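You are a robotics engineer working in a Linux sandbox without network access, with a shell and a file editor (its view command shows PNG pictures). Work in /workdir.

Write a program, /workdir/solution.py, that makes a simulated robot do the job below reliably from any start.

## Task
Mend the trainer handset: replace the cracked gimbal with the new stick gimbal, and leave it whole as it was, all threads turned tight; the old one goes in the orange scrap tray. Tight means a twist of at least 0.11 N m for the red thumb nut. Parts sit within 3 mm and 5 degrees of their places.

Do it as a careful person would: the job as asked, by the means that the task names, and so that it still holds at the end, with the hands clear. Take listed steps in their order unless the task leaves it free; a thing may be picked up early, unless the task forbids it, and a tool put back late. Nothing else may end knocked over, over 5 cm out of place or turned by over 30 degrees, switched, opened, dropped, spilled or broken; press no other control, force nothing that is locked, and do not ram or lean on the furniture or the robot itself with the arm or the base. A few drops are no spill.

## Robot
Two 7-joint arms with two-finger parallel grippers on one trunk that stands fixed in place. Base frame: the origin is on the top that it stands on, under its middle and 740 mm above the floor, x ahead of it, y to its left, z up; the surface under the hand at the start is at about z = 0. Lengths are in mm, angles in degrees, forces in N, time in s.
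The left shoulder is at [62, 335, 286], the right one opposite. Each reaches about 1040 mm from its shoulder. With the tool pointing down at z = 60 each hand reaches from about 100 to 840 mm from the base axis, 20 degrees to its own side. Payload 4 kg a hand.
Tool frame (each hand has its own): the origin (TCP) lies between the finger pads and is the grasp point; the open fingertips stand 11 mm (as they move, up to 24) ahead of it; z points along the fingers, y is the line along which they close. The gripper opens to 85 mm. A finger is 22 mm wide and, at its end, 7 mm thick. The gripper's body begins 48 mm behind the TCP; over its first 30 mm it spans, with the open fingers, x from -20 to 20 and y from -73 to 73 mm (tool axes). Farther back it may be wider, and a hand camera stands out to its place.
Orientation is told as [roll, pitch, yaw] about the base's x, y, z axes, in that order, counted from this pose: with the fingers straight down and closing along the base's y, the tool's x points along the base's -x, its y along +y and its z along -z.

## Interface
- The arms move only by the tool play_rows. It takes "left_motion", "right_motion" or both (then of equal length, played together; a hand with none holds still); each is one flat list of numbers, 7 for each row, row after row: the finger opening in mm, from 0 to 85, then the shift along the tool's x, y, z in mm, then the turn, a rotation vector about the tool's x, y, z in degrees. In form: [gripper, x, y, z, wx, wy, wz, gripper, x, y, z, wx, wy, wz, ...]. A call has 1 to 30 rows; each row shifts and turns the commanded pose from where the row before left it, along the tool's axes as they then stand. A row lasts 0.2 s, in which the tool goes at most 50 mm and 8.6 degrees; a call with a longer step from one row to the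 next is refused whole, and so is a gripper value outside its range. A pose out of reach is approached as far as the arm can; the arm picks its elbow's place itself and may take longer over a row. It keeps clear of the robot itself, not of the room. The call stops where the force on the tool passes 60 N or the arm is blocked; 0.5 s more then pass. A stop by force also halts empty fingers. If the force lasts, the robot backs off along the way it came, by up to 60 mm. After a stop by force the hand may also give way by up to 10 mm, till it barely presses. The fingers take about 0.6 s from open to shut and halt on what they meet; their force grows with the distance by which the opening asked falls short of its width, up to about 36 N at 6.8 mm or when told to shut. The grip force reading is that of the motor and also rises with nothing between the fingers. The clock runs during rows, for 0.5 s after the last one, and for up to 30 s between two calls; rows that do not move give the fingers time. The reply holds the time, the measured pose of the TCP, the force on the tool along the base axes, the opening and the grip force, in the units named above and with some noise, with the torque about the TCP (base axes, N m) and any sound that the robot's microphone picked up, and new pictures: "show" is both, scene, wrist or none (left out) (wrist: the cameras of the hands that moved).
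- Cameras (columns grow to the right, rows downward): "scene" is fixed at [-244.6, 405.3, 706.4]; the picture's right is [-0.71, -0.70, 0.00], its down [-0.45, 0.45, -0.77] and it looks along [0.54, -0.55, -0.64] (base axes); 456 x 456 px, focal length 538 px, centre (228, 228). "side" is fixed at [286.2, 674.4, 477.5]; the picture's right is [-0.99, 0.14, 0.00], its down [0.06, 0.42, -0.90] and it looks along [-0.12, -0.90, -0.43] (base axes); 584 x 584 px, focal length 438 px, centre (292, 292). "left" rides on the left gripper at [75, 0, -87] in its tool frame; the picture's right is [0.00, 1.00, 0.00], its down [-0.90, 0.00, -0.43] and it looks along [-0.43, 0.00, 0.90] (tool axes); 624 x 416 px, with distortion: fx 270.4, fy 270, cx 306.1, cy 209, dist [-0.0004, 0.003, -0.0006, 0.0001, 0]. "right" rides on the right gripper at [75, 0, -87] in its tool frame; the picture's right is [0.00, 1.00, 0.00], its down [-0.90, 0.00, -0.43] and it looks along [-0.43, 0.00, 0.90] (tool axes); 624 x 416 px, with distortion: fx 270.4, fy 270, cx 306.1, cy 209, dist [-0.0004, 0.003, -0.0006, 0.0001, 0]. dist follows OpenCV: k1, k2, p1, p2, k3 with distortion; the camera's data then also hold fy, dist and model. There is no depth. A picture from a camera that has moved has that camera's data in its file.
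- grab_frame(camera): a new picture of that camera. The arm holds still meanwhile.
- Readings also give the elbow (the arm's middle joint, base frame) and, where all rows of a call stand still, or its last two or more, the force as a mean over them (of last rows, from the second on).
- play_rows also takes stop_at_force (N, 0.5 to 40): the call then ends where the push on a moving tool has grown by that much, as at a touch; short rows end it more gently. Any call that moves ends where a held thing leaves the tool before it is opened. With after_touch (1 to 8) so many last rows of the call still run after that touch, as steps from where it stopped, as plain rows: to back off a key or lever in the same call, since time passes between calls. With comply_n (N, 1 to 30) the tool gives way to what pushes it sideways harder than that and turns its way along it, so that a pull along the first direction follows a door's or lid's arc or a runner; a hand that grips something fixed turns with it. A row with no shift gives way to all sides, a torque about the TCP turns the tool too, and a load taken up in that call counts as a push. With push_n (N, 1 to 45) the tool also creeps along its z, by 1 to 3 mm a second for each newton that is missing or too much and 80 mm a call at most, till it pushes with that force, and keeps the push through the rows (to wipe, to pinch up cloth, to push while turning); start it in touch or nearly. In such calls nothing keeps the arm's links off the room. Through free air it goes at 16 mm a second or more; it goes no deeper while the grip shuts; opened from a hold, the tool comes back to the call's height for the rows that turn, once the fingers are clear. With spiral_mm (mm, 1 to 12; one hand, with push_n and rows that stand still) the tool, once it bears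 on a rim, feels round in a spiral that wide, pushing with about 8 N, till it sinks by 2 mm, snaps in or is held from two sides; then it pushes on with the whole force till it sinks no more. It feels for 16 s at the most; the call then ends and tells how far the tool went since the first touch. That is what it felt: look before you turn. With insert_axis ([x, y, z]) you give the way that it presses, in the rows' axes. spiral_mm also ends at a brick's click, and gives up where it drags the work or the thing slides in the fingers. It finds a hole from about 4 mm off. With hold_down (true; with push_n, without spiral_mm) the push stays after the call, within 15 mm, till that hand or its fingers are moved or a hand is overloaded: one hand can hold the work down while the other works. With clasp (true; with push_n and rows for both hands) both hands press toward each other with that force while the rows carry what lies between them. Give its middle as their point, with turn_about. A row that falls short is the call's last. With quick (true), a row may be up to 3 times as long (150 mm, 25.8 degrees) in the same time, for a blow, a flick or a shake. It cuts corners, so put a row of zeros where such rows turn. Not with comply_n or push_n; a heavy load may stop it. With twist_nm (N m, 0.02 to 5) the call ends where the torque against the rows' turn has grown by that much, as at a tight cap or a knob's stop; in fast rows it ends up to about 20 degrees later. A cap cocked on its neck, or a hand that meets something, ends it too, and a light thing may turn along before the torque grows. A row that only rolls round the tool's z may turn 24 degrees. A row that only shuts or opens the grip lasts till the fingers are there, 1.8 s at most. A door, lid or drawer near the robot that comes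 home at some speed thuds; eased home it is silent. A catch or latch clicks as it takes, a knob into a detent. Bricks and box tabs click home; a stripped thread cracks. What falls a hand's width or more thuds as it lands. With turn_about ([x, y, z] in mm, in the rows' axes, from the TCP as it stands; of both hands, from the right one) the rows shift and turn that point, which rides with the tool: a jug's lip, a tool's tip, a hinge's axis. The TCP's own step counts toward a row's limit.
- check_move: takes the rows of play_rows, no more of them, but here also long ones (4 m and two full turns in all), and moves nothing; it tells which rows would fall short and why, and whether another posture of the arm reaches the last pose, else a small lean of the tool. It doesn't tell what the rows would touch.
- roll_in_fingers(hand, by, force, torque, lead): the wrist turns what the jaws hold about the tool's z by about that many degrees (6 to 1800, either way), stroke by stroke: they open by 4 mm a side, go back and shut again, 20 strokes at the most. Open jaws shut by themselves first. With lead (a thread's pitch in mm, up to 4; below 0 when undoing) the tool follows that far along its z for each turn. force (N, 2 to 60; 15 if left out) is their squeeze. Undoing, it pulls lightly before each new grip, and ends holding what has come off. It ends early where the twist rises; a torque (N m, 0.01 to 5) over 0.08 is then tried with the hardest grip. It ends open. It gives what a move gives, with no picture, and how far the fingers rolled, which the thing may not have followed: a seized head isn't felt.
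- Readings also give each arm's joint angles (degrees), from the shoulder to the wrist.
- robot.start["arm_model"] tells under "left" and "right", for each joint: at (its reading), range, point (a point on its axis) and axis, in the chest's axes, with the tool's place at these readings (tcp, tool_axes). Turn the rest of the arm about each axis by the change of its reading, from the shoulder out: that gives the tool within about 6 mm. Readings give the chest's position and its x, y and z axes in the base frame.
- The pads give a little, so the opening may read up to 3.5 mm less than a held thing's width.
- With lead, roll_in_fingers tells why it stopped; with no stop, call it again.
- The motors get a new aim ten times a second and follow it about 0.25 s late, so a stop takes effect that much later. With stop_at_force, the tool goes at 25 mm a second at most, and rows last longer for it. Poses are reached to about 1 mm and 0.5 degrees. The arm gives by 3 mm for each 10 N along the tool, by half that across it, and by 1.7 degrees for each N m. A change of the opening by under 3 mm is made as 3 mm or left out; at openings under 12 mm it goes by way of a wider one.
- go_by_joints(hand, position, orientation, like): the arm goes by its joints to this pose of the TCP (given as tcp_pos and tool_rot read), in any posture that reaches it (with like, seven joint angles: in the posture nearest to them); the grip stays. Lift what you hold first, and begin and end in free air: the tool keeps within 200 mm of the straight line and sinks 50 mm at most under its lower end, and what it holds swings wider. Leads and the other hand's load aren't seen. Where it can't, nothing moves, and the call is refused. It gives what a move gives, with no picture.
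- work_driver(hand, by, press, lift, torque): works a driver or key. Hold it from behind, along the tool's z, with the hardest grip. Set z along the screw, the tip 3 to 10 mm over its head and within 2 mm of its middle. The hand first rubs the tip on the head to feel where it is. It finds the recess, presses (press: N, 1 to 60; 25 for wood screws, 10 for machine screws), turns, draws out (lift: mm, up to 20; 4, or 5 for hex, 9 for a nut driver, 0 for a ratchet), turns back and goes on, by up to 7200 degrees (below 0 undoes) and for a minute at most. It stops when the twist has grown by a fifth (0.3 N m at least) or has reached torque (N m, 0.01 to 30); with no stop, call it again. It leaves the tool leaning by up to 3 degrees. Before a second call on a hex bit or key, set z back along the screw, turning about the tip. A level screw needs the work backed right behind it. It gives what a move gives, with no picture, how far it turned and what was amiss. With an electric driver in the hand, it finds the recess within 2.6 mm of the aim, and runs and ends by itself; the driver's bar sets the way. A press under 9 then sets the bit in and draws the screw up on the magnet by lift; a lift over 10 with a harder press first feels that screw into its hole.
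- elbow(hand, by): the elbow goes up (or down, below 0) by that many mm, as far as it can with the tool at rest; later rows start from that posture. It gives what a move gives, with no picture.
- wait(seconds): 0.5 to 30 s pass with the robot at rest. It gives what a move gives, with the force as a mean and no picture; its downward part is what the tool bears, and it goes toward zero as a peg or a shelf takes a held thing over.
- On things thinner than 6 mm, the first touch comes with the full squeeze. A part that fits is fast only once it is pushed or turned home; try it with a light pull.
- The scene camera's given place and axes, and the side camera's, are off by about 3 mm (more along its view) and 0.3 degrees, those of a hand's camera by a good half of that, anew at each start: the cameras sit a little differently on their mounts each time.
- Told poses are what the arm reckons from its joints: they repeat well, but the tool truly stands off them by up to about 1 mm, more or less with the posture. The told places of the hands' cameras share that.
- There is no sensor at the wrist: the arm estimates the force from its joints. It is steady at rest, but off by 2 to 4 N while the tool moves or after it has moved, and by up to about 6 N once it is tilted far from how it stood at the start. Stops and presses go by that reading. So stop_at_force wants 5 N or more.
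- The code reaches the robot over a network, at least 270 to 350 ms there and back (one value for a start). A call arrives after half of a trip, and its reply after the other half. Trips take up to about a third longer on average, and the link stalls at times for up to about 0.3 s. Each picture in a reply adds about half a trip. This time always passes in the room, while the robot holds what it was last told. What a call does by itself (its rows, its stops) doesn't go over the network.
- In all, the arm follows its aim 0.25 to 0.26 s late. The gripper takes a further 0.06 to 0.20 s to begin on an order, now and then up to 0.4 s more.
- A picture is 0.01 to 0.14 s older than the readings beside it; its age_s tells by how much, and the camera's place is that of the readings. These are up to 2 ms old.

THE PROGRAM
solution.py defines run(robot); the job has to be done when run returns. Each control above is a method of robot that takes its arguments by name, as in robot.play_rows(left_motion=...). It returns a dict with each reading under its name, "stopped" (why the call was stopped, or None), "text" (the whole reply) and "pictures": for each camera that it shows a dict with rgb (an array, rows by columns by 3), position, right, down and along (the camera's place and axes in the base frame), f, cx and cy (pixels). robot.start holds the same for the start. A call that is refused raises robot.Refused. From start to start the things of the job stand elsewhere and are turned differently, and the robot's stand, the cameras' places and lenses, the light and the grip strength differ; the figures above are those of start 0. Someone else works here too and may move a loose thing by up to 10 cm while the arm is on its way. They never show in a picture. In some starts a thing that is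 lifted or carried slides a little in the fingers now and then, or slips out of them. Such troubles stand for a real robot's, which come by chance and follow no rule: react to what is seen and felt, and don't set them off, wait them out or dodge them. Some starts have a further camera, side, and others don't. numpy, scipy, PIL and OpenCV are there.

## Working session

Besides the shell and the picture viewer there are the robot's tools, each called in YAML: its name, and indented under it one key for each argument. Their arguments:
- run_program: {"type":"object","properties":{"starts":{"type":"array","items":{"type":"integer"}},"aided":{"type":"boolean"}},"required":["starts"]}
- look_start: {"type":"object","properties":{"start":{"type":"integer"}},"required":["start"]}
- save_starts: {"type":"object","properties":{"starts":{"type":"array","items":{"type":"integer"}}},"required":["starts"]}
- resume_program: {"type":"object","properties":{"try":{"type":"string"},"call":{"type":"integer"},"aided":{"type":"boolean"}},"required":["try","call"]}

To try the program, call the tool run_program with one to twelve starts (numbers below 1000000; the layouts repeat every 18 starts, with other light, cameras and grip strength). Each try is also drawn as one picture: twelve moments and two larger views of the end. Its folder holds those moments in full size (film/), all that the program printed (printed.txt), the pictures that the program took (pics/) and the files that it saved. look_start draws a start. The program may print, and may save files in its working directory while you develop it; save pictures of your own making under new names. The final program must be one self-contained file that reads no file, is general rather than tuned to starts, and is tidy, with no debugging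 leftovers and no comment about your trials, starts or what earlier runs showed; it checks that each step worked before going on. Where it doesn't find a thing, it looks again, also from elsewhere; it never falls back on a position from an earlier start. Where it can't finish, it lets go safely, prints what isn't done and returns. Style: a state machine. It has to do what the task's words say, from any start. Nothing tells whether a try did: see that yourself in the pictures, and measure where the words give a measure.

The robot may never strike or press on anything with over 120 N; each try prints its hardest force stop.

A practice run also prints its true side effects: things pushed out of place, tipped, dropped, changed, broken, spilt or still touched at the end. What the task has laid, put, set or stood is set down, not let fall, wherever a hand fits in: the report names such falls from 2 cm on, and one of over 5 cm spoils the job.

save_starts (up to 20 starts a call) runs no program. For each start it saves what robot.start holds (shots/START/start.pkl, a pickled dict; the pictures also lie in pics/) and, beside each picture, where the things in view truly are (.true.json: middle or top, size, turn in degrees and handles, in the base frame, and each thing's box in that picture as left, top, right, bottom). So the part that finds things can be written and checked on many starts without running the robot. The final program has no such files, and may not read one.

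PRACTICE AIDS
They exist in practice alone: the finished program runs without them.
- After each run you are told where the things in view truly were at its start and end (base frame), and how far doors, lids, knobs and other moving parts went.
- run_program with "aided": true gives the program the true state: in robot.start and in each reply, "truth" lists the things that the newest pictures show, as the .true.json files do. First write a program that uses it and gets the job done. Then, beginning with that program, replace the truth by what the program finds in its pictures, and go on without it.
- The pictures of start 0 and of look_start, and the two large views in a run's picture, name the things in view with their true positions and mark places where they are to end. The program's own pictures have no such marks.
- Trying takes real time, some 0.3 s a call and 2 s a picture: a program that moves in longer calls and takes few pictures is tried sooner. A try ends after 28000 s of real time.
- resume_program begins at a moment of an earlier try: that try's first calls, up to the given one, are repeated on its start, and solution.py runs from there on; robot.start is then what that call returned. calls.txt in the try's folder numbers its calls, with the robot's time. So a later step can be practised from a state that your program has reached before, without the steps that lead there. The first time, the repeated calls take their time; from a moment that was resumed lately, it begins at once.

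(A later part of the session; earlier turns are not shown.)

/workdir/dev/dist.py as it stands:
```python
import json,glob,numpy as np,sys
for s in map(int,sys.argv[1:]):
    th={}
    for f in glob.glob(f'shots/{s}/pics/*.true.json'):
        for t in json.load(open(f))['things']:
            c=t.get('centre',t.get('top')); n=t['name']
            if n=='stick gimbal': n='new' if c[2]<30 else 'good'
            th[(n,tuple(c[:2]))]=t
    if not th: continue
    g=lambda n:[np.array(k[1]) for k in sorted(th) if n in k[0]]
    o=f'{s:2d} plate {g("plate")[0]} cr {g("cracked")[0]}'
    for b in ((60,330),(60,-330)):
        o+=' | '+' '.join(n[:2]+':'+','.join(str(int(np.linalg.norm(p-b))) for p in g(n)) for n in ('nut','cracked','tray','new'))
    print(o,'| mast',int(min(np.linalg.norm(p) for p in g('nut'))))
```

save_starts:
  starts: [18,19,20,21,22,23,24,40,58,34]

```text
shots/18: start.pkl, pics/000_scene.true.json, pics/000_right.true.json, pics/000_left.true.json, pics/000_side.true.json
shots/19: start.pkl, pics/000_scene.true.json, pics/000_right.true.json, pics/000_left.true.json, pics/000_side.true.json
shots/20: start.pkl, pics/000_scene.true.json, pics/000_right.true.json, pics/000_left.true.json, pics/000_side.true.json
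shots/21: start.pkl, pics/000_scene.true.json, pics/000_right.true.json, pics/000_left.true.json, pics/000_side.true.json
shots/22: start.pkl, pics/000_scene.true.json, pics/000_right.true.json, pics/000_left.true.json, pics/000_side.true.json
shots/23: start.pkl, pics/000_scene.true.json, pics/000_right.true.json, pics/000_left.true.json, pics/000_side.true.json
shots/24: start.pkl, pics/000_scene.true.json, pics/000_right.true.json, pics/000_left.true.json, pics/000_side.true.json
shots/40: start.pkl, pics/000_scene.true.json, pics/000_right.true.json, pics/000_left.true.json, pics/000_side.true.json
shots/58: start.pkl, pics/000_scene.true.json, pics/000_right.true.json, pics/000_left.true.json, pics/000_side.true.json
shots/34: start.pkl, pics/000_scene.true.json, pics/000_right.true.json, pics/000_left.true.json, pics/000_side.true.json
```

```bash
cd /workdir; python3 dev/dist.py 18 19 20 21 22 23 24 40 58 34; python3 - <<'E'
import pickle,glob
for s in (18,19,20,21,22,23,24,40,58,34):
    try: d=pickle.load(open(f'/workdir/shots/{s}/start.pkl','rb'))
    except Exception: continue
    print(s,list(d['pictures']),d['left_tcp_pos'],d['right_tcp_pos'],d['pictures']['scene']['position'],d['pictures']['left']['f'],d['pictures']['left']['dist'],d['pictures']['left']['position']-d['left_tcp_pos'])
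E
```

```text
18 plate [257. -80.] cr [ 292. -110.] | nu:477,436 cr:497 tr:692 ne:258 | nu:268,369 cr:319 tr:276 ne:403 | mast 253
19 plate [193. -27.] cr [193. -74.] | nu:365,401 cr:425 tr:645 ne:362 | nu:314,354 cr:288 tr:164 ne:516 | mast 144
20 plate [275. 296.] cr [241. 329.] | nu:193,250 cr:181 tr:191 ne:118 | nu:616,708 cr:683 tr:851 ne:548 | mast 353
21 plate [191. 167.] cr [175. 122.] | nu:167,254 cr:237 tr:539 ne:89 | nu:520,511 cr:466 tr:186 ne:680 | mast 233
22 plate [186.  36.] cr [173. -10.] | nu:290,355 cr:358 tr:516 ne:225 | nu:387,392 cr:339 tr:206 ne:595 | mast 145
23 plate [276.  11.] cr [294. -33.] | nu:377,399 cr:431 tr:613 ne:241 | nu:363,446 cr:378 tr:276 ne:430 | mast 229
24 plate [ 228. -463.] cr [ 274. -451.] | nu:759,861 cr:809 tr:815 ne:437 | nu:176,256 cr:245 tr:422 ne:312 | mast 466
40 plate [186.  36.] cr [173.  -9.] | nu:290,355 cr:357 tr:516 ne:225 | nu:387,392 cr:340 tr:206 ne:595 | mast 145
58 plate [186.  36.] cr [173.  -9.] | nu:290,355 cr:357 tr:516 ne:225 | nu:387,392 cr:340 tr:206 ne:595 | mast 145
34 plate [237.   4.] cr [280.  23.] | nu:320,421 cr:377 tr:195 ne:177 | nu:412,348 cr:415 tr:693 ne:484 | mast 222
18 ['scene', 'right', 'left', 'side'] [541.2, 51.7, 304.9] [516.4, -445.3, 309.9] [-294.1  396.1  741.6] 270.4 [-0.0004  0.003  -0.0006  0.0001  0.    ] [-75.4  -0.4  87.1]
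19 ['scene', 'right', 'left', 'side'] [542.9, 29.6, 292.1] [454.4, -297.3, 295.5] [ 70.4 339.1 853.4] 270.4 [-0.0004  0.003  -0.0006  0.0001  0.    ] [-75.1   0.5  87.6]
20 ['scene', 'right', 'left', 'side'] [440.0, 562.9, 301.8] [376.4, 7.3, 280.1] [-273.2 -280.5  601.4] 270.4 [-0.0004  0.003  -0.0006  0.0001  0.    ] [-74.6   0.2  87.5]
21 ['scene', 'right', 'left', 'side'] [437.9, 547.4, 267.5] [375.6, 21.0, 324.4] [-139.1 -398.2  888.7] 270.4 [-0.0004  0.003  -0.0006  0.0001  0.    ] [-75.    0.   87.3]
22 ['scene', 'right', 'left', 'side'] [480.8, 253.6, 315.7] [451.7, -85.0, 318.9] [-237.4 -458.5  764.7] 270.4 [-0.0004  0.003  -0.0006  0.0001  0.    ] [-74.9  -0.5  87.6]
23 ['scene', 'right', 'left', 'side'] [436.2, 144.9, 265.3] [480.1, -255.9, 339.8] [331.2 718.1 621.5] 270.4 [-0.0004  0.003  -0.0006  0.0001  0.    ] [-75.1   0.3  87.3]
24 ['scene', 'right', 'left', 'side'] [376.5, -5.7, 244.5] [171.3, -661.2, 308.1] [-113.2  234.3  652.7] 270.4 [-0.0004  0.003  -0.0006  0.0001  0.    ] [-75.    0.6  87.3]
40 ['scene', 'right', 'left', 'side'] [483.0, 248.6, 259.3] [447.3, -106.4, 254.2] [-245.5 -375.3  793.1] 270.4 [-0.0004  0.003  -0.0006  0.0001  0.    ] [-75.1  -0.1  87.4]
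58 ['scene', 'right', 'left', 'side'] [412.8, 202.3, 310.6] [437.2, -140.3, 315.7] [-266.2 -404.2  704.2] 270.4 [-0.0004  0.003  -0.0006  0.0001  0.    ] [-75.6  -0.3  87.3]
34 ['scene', 'right', 'left', 'side'] [401.8, 366.1, 307.1] [371.8, -56.9, 339.9] [-143.2 -573.7  792.9] 270.4 [-0.0004  0.003  -0.0006  0.0001  0.    ] [-75.5   0.   87.4]
```

```bash
cd /workdir && ls -la . dev runs shots | head -120 && cat dev/lib0.py
```

```text
.:
total 40
drwxr-xr-x  7 agent agent 4096 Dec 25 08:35 .
drwxr-xr-x 22 root  root  4096 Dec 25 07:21 ..
drwxr-xr-x  2 agent agent 4096 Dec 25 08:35 dev
drwxr-xr-x  2 agent agent 4096 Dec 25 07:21 pics
drwxr-xr-x 18 agent agent 4096 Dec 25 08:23 runs
drwxr-xr-x 29 agent agent 4096 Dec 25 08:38 shots
-rw-r--r--  1 agent agent 8012 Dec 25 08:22 solution.py
drwxr-xr-x  3 agent agent 4096 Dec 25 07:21 start0

dev:
total 7516
drwxr-xr-x 2 agent agent    4096 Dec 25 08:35 .
drwxr-xr-x 7 agent agent    4096 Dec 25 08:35 ..
-rw-r--r-- 1 agent agent 1006612 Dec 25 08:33 a.png
-rw-r--r-- 1 agent agent 1407001 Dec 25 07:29 b.png
-rw-r--r-- 1 agent agent     715 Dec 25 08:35 dist.py
-rw-r--r-- 1 agent agent     851 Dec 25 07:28 e1.py
-rw-r--r-- 1 agent agent    1007 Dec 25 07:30 e2.py
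-rw-r--r-- 1 agent agent     464 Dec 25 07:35 e3.py
-rw-r--r-- 1 agent agent    1891 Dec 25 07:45 e4.py
-rw-r--r-- 1 agent agent    1229 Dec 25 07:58 e5.py
-rw-r--r-- 1 agent agent    1690 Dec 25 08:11 e6.py
-rw-r--r-- 1 agent agent    1683 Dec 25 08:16 e7.py
-rw-r--r-- 1 agent agent    3140 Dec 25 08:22 e8.py
-rw-r--r-- 1 agent agent    4872 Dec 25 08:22 lib0.py
-rw-r--r-- 1 agent agent 2880827 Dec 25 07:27 m0.png
-rw-r--r-- 1 agent agent 2321122 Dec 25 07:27 m1.png
-rw-r--r-- 1 agent agent     550 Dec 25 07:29 mont.py
-rw-r--r-- 1 agent agent     760 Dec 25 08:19 sn.py
-rw-r--r-- 1 agent agent    1508 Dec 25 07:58 start0.py
-rw-r--r-- 1 agent agent     843 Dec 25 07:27 summ.py
-rw-r--r-- 1 agent agent     996 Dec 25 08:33 tables.py

runs:
total 72
drwxr-xr-x 18 agent agent 4096 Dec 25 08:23 .
drwxr-xr-x  7 agent agent 4096 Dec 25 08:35 ..
drwxr-xr-x  4 agent agent 4096 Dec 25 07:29 002_start0
drwxr-xr-x  4 agent agent 4096 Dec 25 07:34 003_start0
drwxr-xr-x  4 agent agent 4096 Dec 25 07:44 004_start0
drwxr-xr-x  4 agent agent 4096 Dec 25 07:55 005_start0
drwxr-xr-x  3 agent agent 4096 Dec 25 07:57 006_start2
drwxr-xr-x  4 agent agent 4096 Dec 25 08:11 007_start0
drwxr-xr-x  4 agent agent 4096 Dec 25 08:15 008_start0
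drwxr-xr-x  4 agent agent 4096 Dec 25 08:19 009_start1
drwxr-xr-x  4 agent agent 4096 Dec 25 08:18 009_start12
drwxr-xr-x  4 agent agent 4096 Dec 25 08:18 009_start3
drwxr-xr-x  4 agent agent 4096 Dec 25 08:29 010_start0
drwxr-xr-x  4 agent agent 4096 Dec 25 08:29 010_start10
drwxr-xr-x  4 agent agent 4096 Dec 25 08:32 010_start11
drwxr-xr-x  4 agent agent 4096 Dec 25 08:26 010_start13
drwxr-xr-x  4 agent agent 4096 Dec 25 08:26 010_start5
drwxr-xr-x  4 agent agent 4096 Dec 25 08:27 010_start8

shots:
total 116
drwxr-xr-x 29 agent agent 4096 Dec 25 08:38 .
drwxr-xr-x  7 agent agent 4096 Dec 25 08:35 ..
drwxr-xr-x  3 agent agent 4096 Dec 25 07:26 0
drwxr-xr-x  3 agent agent 4096 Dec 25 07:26 1
drwxr-xr-x  3 agent agent 4096 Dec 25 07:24 10
drwxr-xr-x  3 agent agent 4096 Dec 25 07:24 11
drwxr-xr-x  3 agent agent 4096 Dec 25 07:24 12
drwxr-xr-x  3 agent agent 4096 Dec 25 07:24 13
drwxr-xr-x  3 agent agent 4096 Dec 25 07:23 14
drwxr-xr-x  3 agent agent 4096 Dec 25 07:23 15
drwxr-xr-x  3 agent agent 4096 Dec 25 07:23 16
drwxr-xr-x  3 agent agent 4096 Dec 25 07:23 17
drwxr-xr-x  3 agent agent 4096 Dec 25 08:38 18
drwxr-xr-x  3 agent agent 4096 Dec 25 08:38 19
drwxr-xr-x  3 agent agent 4096 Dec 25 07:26 2
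drwxr-xr-x  3 agent agent 4096 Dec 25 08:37 20
drwxr-xr-x  3 agent agent 4096 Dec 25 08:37 21
drwxr-xr-x  3 agent agent 4096 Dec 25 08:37 22
drwxr-xr-x  3 agent agent 4096 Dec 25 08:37 23
drwxr-xr-x  3 agent agent 4096 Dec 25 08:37 24
drwxr-xr-x  3 agent agent 4096 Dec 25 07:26 3
drwxr-xr-x  3 agent agent 4096 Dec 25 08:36 34
drwxr-xr-x  3 agent agent 4096 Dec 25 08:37 40
drwxr-xr-x  3 agent agent 4096 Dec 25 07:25 5
drwxr-xr-x  3 agent agent 4096 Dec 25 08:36 58
drwxr-xr-x  3 agent agent 4096 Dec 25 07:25 6
drwxr-xr-x  3 agent agent 4096 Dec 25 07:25 7
drwxr-xr-x  3 agent agent 4096 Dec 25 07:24 8
drwxr-xr-x  3 agent agent 4096 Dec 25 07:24 9
import numpy as np, pickle, json
from scipy.spatial.transform import Rotation as Rot
R0 = np.diag([-1.0, 1.0, -1.0])
def rpy2R(rpy): return Rot.from_euler('xyz', rpy, degrees=True).as_matrix() @ R0
def R2rpy(R): return Rot.from_matrix(R @ R0).as_euler('xyz', degrees=True)
def down(yaw): return rpy2R([0,0,yaw])
class Bot:
    def __init__(s, robot):
        s.r = robot; s.last = dict(robot.start); s.grip={h: min(85,max(0,s.last[h+'_grip_width'])) for h in ('left','right')}; s.n=0
    def upd(s, rep):
        s.last.update({k:v for k,v in rep.items() if k!='pictures'}); return rep
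    def pose(s, h): return np.array(s.last[h+'_tcp_pos'],float), rpy2R(s.last[h+'_tool_rot'])
    def rows(s, h, p, R, step=40, astep=8, grip=None):
        p0,Rc = s.pose(h); g = s.grip[h] if grip is None else grip
        rv = Rot.from_matrix(Rc.T@R).as_rotvec()
        n = int(max(1,np.ceil(np.linalg.norm(p-p0)/step), np.ceil(np.degrees(np.linalg.norm(rv))/astep)))
        out=[]; dR=Rot.from_rotvec(rv/n).as_matrix()
        for i in range(n):
            out.append([g,*(Rc.T@((p-p0)/n)),*np.degrees(rv/n)]); Rc=Rc@dR
        return out
    def play(s,h,rows,**kw):
        rep=None
        for i in range(0,len(rows),30):
            rep=s.upd(s.r.play_rows(**{h+'_motion':[float(x) for r in rows[i:i+30] for x in r]},**kw))
            s.grip[h]=rows[min(i+29,len(rows)-1)][0]
            if rep['stopped']: print('STOP',rep['stopped']); break
        return rep
    def move(s,h,p,R=None,step=40,astep=8,grip=None,**kw):
        if R is None: R=s.pose(h)[1]
        rep=s.play(h,s.rows(h,np.array(p,float),R,step,astep,grip),**kw)
        print('move',h,np.round(p,1),np.round(R2rpy(R),1),'->',rep[h+'_tcp_pos'],rep[h+'_tool_rot'],'F',rep[h+'_force'],'w',rep[h+'_grip_width'],'j',rep[h+'_joint angles'],'t',rep['t'])
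        return rep
    def setgrip(s,h,g,n=3):
        rep=s.play(h,[[g,0,0,0,0,0,0]]*n); print('grip',g,'->',rep[h+'_grip_width'],rep[h+'_finger_force'],rep[h+'_force'],rep[h+'_tcp_pos']); return rep
    def snap(s,cam,tag=''):
        rep=s.r.grab_frame(camera=cam); s.upd(rep); s.n+=1
        pic=rep['pictures'][cam]
        pickle.dump({'pic':pic,'truth':rep.get('truth'),'state':{k:v for k,v in s.last.items() if k not in('pictures','truth')}},open(f'snap_{s.n:03d}_{cam}_{tag}.pkl','wb'))
        return pic
    def truth(s,name):
        return [t for t in s.r.start['truth'] if t['name']==name and 'centre' in t]
def look_pose(target, dist, yaw, pitch=0.0):
    """TCP pose whose camera looks at target from dist; tool tilted about its y by pitch."""
    R = down(yaw) @ Rot.from_euler('y', pitch, degrees=True).as_matrix()
    al = R@np.array([-0.43,0,0.90]); al/=np.linalg.norm(al)
    c = np.array(target)-dist*al
    return c - R@np.array([75,0,-87.]), R
def short(rep,h='left'):
    o='right_' if h=='left' else 'left_'
    return ' | '.join(l for l in rep['text'].split('\n') if not l.startswith((o,'chest',h+'_elbow')))
from scipy.optimize import least_squares
class Kin:
    def __init__(s, start, h):
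        m=start['arm_model'][h]; s.q0=np.array(m['at']); s.pt=np.array(m['point']); s.ax=np.array(m['axis']); s.ax/=np.linalg.norm(s.ax,axis=1)[:,None]
        s.rng=np.array(m['range']); s.tcp=np.array(m['tcp']); s.T=np.array(m['tool_axes']).T; s.chest=np.array(start['chest position'])
    def fk(s,q):
        R=np.eye(3); t=np.zeros(3); pts=[]
        Rs=Rot.from_rotvec(s.ax*np.radians(np.array(q)-s.q0)[:,None]).as_matrix()
        for i in range(7):
            pts.append(R@s.pt[i]+t+s.chest)
            t=t+R@(s.pt[i]-Rs[i]@s.pt[i]); R=R@Rs[i]
        return R@s.tcp+t+s.chest, R@s.T, pts
    def ik(s,p,R,q):
        def res(x):
            a,B,_=s.fk(x); return np.r_[a-p,200*Rot.from_matrix(B@R.T).as_rotvec(),0.05*x[2],0.001*(x-q)]
        return least_squares(res,q).x
def brief(rep,h='left'): return (rep['t'],rep[h+'_tcp_pos'],rep[h+'_tool_rot'],rep.get(h+'_mean force',rep[h+'_force']),rep[h+'_torque'][2],rep[h+'_grip_width'],[round(x) for x in rep[h+'_joint angles']],(rep['stopped'] or '')[:60])
def things(b,*names): return [(t['name'][-6:],t['centre'],t['yaw'],t['tilt']) for t in b.last['truth'] if 'centre' in t and any(n in t['name'] for n in names)]
def canon(k,h,p,yaw):
    az=np.degrees(np.arctan2(p[1]-k.pt[0][1],p[0]-k.pt[0][0])); sg=-1 if h=='left' else 1
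    tw=(yaw-az)%360-180
    return k.ik(np.array(p,float),down(yaw),np.array([sg*az,35,0,100,0,45,sg*tw]))
def goj(b,k,h,p,yaw):
    q=canon(k,h,p,yaw); rep=b.upd(b.r.go_by_joints(hand=h,position=[float(x) for x in p],orientation=[0,0,float((yaw+180)%360-180)],like=[float(x) for x in q])); print('goj',brief(rep,h)); return rep
def azim(k,p): return np.degrees(np.arctan2(p[1]-k.pt[0][1],p[0]-k.pt[0][0]))
def extra(rep): return {k:v for k,v in rep.items() if k not in ('text','truth','pictures','t') and not k.startswith(('left','right','chest'))}
```

View /workdir/start0/pics/000_scene.png

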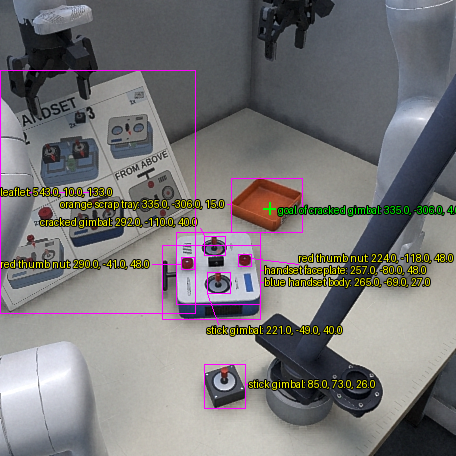

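View /workdir/start0/pics/000_left.png

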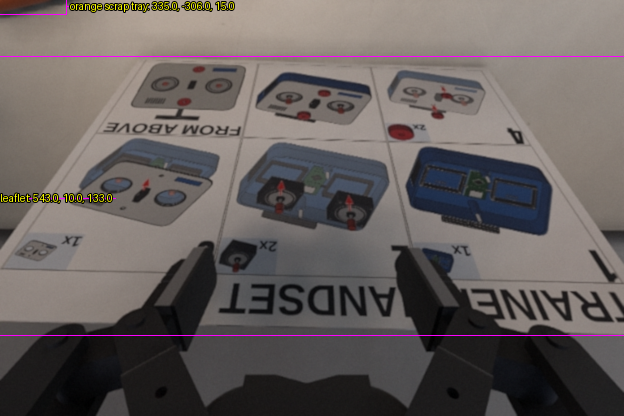

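```bash
cd /workdir && cat dev/mont.py dev/sn.py dev/summ.py dev/tables.py; python3 - <<'E'
import pickle,json
s=pickle.load(open('shots/0/start.pkl','rb'))
print(s.keys())
print({k:(v if k!='rgb' else v.shape) for k,v in s['pictures']['left'].items()})
print({k:(v if k!='rgb' else v.shape) for k,v in s['pictures']['scene'].items()})
print(s['arm_model'])
print(open('shots/0/pics/000_scene.true.json').read()[:3000])
E
ls shots/0/pics; ls runs/008_start0 runs/002_start0 runs/003_start0
```

```text
import sys
from PIL import Image, ImageDraw
# usage: mont.py out cols scale files...
out,cols,sc=sys.argv[1],int(sys.argv[2]),float(sys.argv[3]); fs=sys.argv[4:]
ims=[Image.open(f).convert('RGB') for f in fs]
w=int(max(i.width for i in ims)*sc);h=int(max(i.height for i in ims)*sc)
M=Image.new('RGB',(w*cols,h*((len(ims)+cols-1)//cols)))
for k,(i,f) in enumerate(zip(ims,fs)):
    j=i.resize((int(i.width*sc),int(i.height*sc)),Image.BICUBIC); ImageDraw.Draw(j).text((3,3),f[-34:],fill=(255,255,0))
    M.paste(j,((k%cols)*w,(k//cols)*h))
M.save(out)
import sys,pickle,glob
from PIL import Image, ImageDraw
# usage: sn.py run cols scale idx...
run,cols,sc=sys.argv[1],int(sys.argv[2]),float(sys.argv[3])
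ims=[]
for a in sys.argv[4:]:
    i,_,box=a.partition(':')
    f=glob.glob(f'runs/{run}{"" if "start" in run else "*"}/snap_{int(i):03d}_*')[0]; im=Image.fromarray(pickle.load(open(f,'rb'))['pic']['rgb'])
    if box: im=im.crop(tuple(map(int,box.split(','))))
    im=im.resize((int(im.width*sc),int(im.height*sc)),Image.BICUBIC); ImageDraw.Draw(im).text((3,3),f.split('/')[-1],fill=(255,255,0)); ims.append(im)
w=max(i.width for i in ims);h=max(i.height for i in ims)
M=Image.new('RGB',(w*cols,h*((len(ims)+cols-1)//cols)))
for k,j in enumerate(ims): M.paste(j,((k%cols)*w,(k//cols)*h))
M.save('dev/a.png')
import pickle,json,glob,sys,numpy as np
from PIL import Image
for s in sorted(int(x.split('/')[1]) for x in glob.glob('shots/*')):
    try: d=pickle.load(open(f'shots/{s}/start.pkl','rb'))
    except Exception as e: print(s,e); continue
    th={}
    for f in glob.glob(f'shots/{s}/pics/*.true.json'):
        for t in json.load(open(f))['things']:
            if 'centre' in t: th[(t['name'],tuple(t['centre']))]=t
    print('==',s,list(d['pictures']),'L',d['left_tcp_pos'],d['left_tool_rot'],'R',d['right_tcp_pos'],d['right_tool_rot'],'chest',d['chest position'], 'scene',d['pictures']['scene']['position'],d['pictures']['scene']['f'],d['pictures']['scene']['rgb'].shape, d['pictures']['left']['f'], d['pictures']['left']['rgb'].shape)
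    for k in sorted(th): t=th[k]; print('    ',t['name'],t['centre'],t['size'],t['yaw'],t['foot_top_z'])
import pickle,cv2,numpy as np
def proj(pic,P):
    d=P-pic['position']; z=d@pic['along']; return pic['cx']+pic['f']*(d@pic['right'])/z, pic['cy']+pic.get('fy',pic['f'])*(d@pic['down'])/z, z
tiles=[]
for s in [0,1,2,3,5,6,7,8,9,10,11,12,13,14,15,16,17]:
    d=pickle.load(open(f'shots/{s}/start.pkl','rb'))
    X,Y=np.meshgrid(np.arange(900,-600,-8.),np.arange(1100,-1100,-8.),indexing='ij'); P=np.stack([X,Y,0*X],-1)
    acc=np.zeros(X.shape+(3,),np.uint8)
    for c,pic in d['pictures'].items():
        u,v,z=proj(pic,P); u[z<1]=-9
        im=cv2.remap(pic['rgb'],u.astype('f'),v.astype('f'),cv2.INTER_LINEAR)
        g=lambda a:a[...,0].astype(int)*2-a[...,2]
        m=g(im)>g(acc); acc[m]=im[m]
    for x,y in ((0,0),(60,330),(60,-330)): cv2.circle(acc,(int((1100-y)/8),int((900-x)/8)),6,(255,0,255),1)
    cv2.putText(acc,str(s),(3,14),0,.5,(255,255,0)); tiles.append(acc)
tiles+= [tiles[0]*0]*3
cv2.imwrite('dev/a.png',np.vstack([np.hstack(tiles[i*4:i*4+4]) for i in range(5)])[...,::-1])
dict_keys(['stopped', 'text', 't', 'left_tcp_pos', 'left_tool_rot', 'left_force', 'left_torque', 'left_grip_width', 'left_finger_force', 'left_joint angles', 'left_elbow', 'right_tcp_pos', 'right_tool_rot', 'right_force', 'right_torque', 'right_grip_width', 'right_finger_force', 'right_joint angles', 'right_elbow', 'chest position', 'chest axes', 'pictures', 'arm_model'])
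{'position': array([467.9,   2.7, 374.7]), 'right': array([ 9.0e-04,  1.0e+00, -1.6e-03]), 'down': array([ 9.021e-01, -1.000e-04,  4.317e-01]), 'along': array([ 0.4317, -0.0019, -0.9021]), 'f': 270.4, 'cx': 306.1, 'cy': 209.0, 'fy': 270.0, 'dist': array([-0.0004,  0.003 , -0.0006,  0.0001,  0.    ]), 'model': 'radial', 'age_s': 0.018, 'rgb': (416, 624, 3)}
{'position': array([-244.6,  405.3,  706.4]), 'right': array([-0.7092, -0.705 ,  0.    ]), 'down': array([-0.4488,  0.4515, -0.7712]), 'along': array([ 0.5437, -0.5469, -0.6366]), 'f': 538.1, 'cx': 228.0, 'cy': 228.0, 'age_s': 0.025, 'rgb': (456, 456, 3)}
{'left': {'at': [27.41, 40.87, -15.85, 51.98, 10.3, 88.2, 140.23], 'range': [[-175.0, 175.0], [-126.0, 126.0], [-175.0, 175.0], [2.0, 145.0], [-175.0, 175.0], [-117.0, 117.0], [-175.0, 175.0]], 'point': [[60.0, 330.0, -128.3], [62.5, 334.8, 0.0], [187.6, 277.1, 159.1], [305.8, 208.9, 319.3], [461.8, 70.6, 314.2], [543.0, 2.6, 311.0], [543.1, 2.3, 143.5]], 'axis': [[0.0, 0.0, -1.0], [0.4603, 0.8878, 0.0], [0.5809, -0.3012, 0.7562], [0.6262, 0.7589, -0.1787], [0.7675, -0.6403, -0.0302], [0.6406, 0.7679, 0.0], [0.001, -0.0008, -1.0]], 'slides': [False, False, False, False, False, False, False], 'tcp': [543.2, 2.2, 1.5], 'tool_axes': [[-1.0, 0.0012, -0.001], [0.0012, 1.0, -0.0008], [0.001, -0.0008, -1.0]]}, 'right': {'at': [18.46, 12.56, 44.38, 98.83, -9.23, 72.34, -151.91], 'range': [[-175.0, 175.0], [-126.0, 126.0], [-175.0, 175.0], [2.0, 145.0], [-175.0, 175.0], [-117.0, 117.0], [-175.0, 175.0]], 'point': [[60.0, -330.0, -128.3], [61.7, -335.1, 0.0], [107.1, -326.7, 205.4], [153.2, -306.5, 409.8], [331.2, -394.1, 345.5], [420.4, -441.4, 313.4], [420.5, -441.2, 145.9]], 'axis': [[0.0, 0.0, 1.0], [-0.3166, 0.9486, 0.0], [-0.2063, -0.0689, -0.9761], [0.4213, 0.8941, -0.1521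], [-0.841, 0.4479, 0.3034], [0.4703, 0.8825, 0.0008], [-0.0004, -0.0007, 1.0]], 'slides': [False, False, False, False, False, False, False], 'tcp': [420.6, -441.1, 3.9], 'tool_axes': [[-1.0, -0.0006, -0.0004], [-0.0006, 1.0, 0.0007], [0.0004, 0.0007, -1.0]]}}
{"time_s": 0.0, "things": [{"name": "blue handset body", "centre": [265.0, -69.0, 27.0], "size": [175.0, 167.0, 54.0], "yaw": -40.0, "tilt": 0, "foot_top_z": [0.0, 54.0], "box": [162, 245, 260, 319]}, {"name": "stick gimbal", "centre": [221.0, -49.0, 40.0], "size": [48.0, 48.0, 52.0], "yaw": -40.0, "tilt": 0, "foot_top_z": [14.0, 66.0], "box": [207, 272, 230, 293]}, {"name": "stick gimbal", "centre": [85.0, 73.0, 26.0], "size": [48.0, 48.0, 52.0], "yaw": 155.0, "tilt": 0, "foot_top_z": [0.0, 52.0], "box": [204, 364, 245, 408]}, {"name": "handset faceplate", "centre": [257.0, -80.0, 48.0], "size": [175.0, 140.0, 20.0], "yaw": -40.0, "tilt": 0, "foot_top_z": [38.0, 58.0], "box": [176, 232, 260, 304]}, {"name": "red thumb nut", "centre": [224.0, -118.0, 48.0], "size": [22.0, 22.0, 14.0], "yaw": -40.0, "tilt": 0, "foot_top_z": [41.0, 55.0], "box": [238, 254, 251, 266]}, {"name": "red thumb nut", "centre": [290.0, -41.0, 48.0], "size": [22.0, 22.0, 14.0], "yaw": -40.0, "tilt": 0, "foot_top_z": [41.0, 55.0], "box": [181, 257, 194, 269]}, {"name": "cracked gimbal", "centre": [292.0, -110.0, 40.0], "size": [48.0, 48.0, 52.0], "yaw": -40.0, "tilt": 0, "foot_top_z": [14.0, 66.0], "box": [204, 236, 225, 255]}, {"name": "orange scrap tray", "top": [335.0, -306.0, 4.0], "size": [110.0, 100.0], "yaw": 101.0}, {"name": "leaflet", "centre": [543.0, 10.0, 133.0], "size": [420.0, 193.0, 265.0], "yaw": -91.0, "tilt": 0, "foot_top_z": [0.0, 265.0], "box": [0, 70, 195, 313]}, {"name": "orange scrap tray", "centre": [335.0, -306.0, 15.0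], "size": [120.0, 110.0, 30.0], "yaw": -79.0, "tilt": 0, "foot_top_z": [0.0, 30.0], "box": [231, 178, 302, 232]}]}
000_left.json
000_left.png
000_left.true.json
000_right.json
000_right.png
000_right.true.json
000_scene.json
000_scene.png
000_scene.true.json
000_side.json
000_side.png
000_side.true.json
runs/002_start0:
calls.txt
film
film.png
pics
printed.txt
snap_001_left_a.pkl
snap_002_left_b.pkl
snap_003_left_c.pkl
snap_004_left_d.pkl
snap_005_left_e.pkl
snap_006_left_f.pkl
snap_007_left_leaf.pkl
snap_008_left_leaf.pkl
snap_009_left_leaf.pkl
solution.py

runs/003_start0:
calls.txt
film
film.png
pics
printed.txt
snap_001_left_g85.pkl
snap_002_left_g60.pkl
snap_003_left_g48.pkl
snap_004_left_g35.pkl
snap_005_left_g22.pkl
snap_006_left_g12.pkl
snap_007_left_g0.pkl
snap_008_left_pre.pkl
snap_009_left_at.pkl
snap_010_left_r1.pkl
solution.py

runs/008_start0:
calls.txt
film
film.png
pics
printed.txt
snap_001_left_platedown.pkl
snap_002_left_open.pkl
snap_003_left_open.pkl
snap_004_left_pre.pkl
snap_005_left_at.pkl
snap_006_left_up.pkl
snap_007_left_up.pkl
snap_008_scene_.pkl
snap_009_side_.pkl
snap_010_left_pocket.pkl
snap_011_left_pocket.pkl
snap_012_left_pocket.pkl
snap_013_left_pocket.pkl
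snap_014_left_new.pkl
snap_015_left_new.pkl
snap_016_left_new.pkl
solution.py
```

```bash
cd /workdir && python3 - <<'E'
import pickle,numpy as np,cv2
ims=[]
for n in [0,1,2,3,22,5,6,7,8,9,10,11,12,13,14,15,16,17]:
    s=pickle.load(open(f'shots/{n}/start.pkl','rb'))
    im=np.ascontiguousarray(s['pictures']['scene']['rgb'][:,:,::-1]); im=cv2.resize(im,(330,330),interpolation=cv2.INTER_AREA)
    cv2.putText(im,str(n),(5,25),0,0.9,(0,255,255),2); ims.append(im)
cv2.imwrite('dev/a.png',np.vstack([np.hstack(ims[i:i+6]) for i in range(0,18,6)]))
E
```

```text
(no output)
```

View /workdir/dev/a.png

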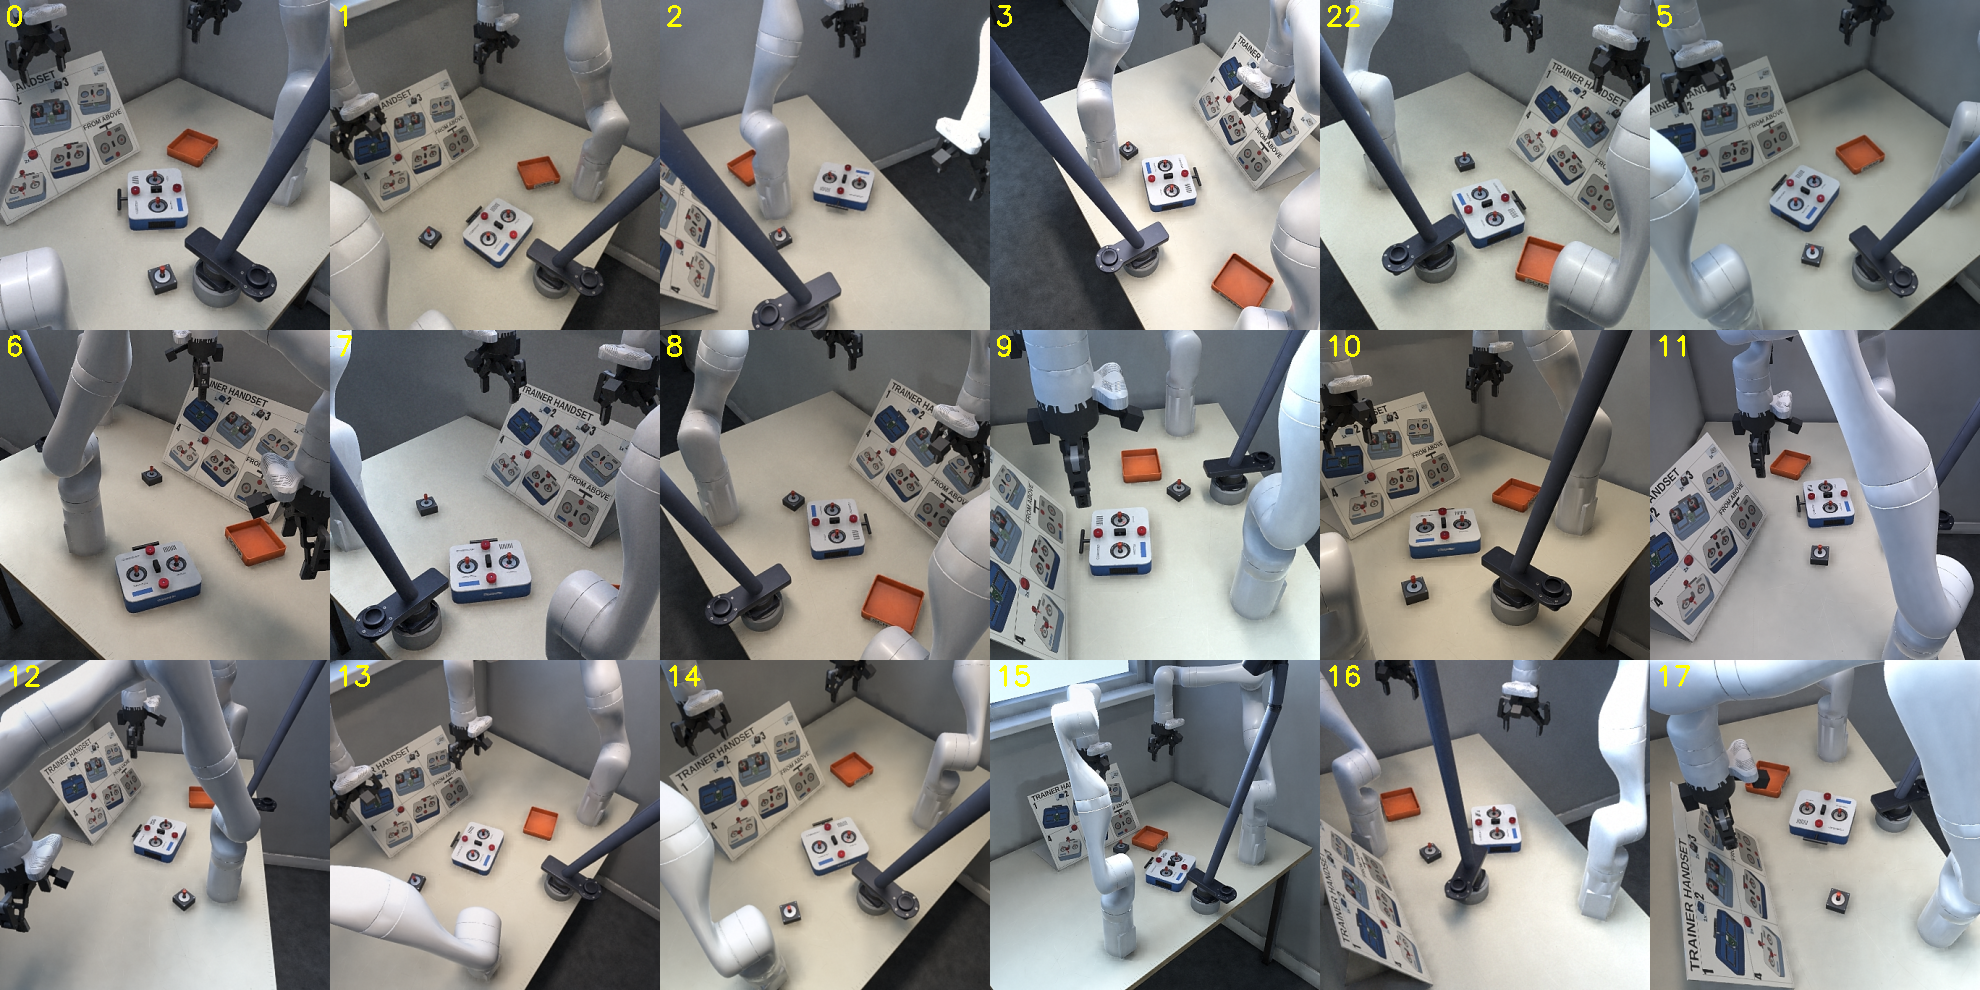

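```bash
cd /workdir && python3 dev/sn.py 002 3 1.0 1 2 3 4 5 6 && cp dev/a.png dev/b.png && python3 dev/sn.py 008 3 1.0 1 2 3 4 5 6 10 11 12 13 14 16
```

```text
(no output)
```

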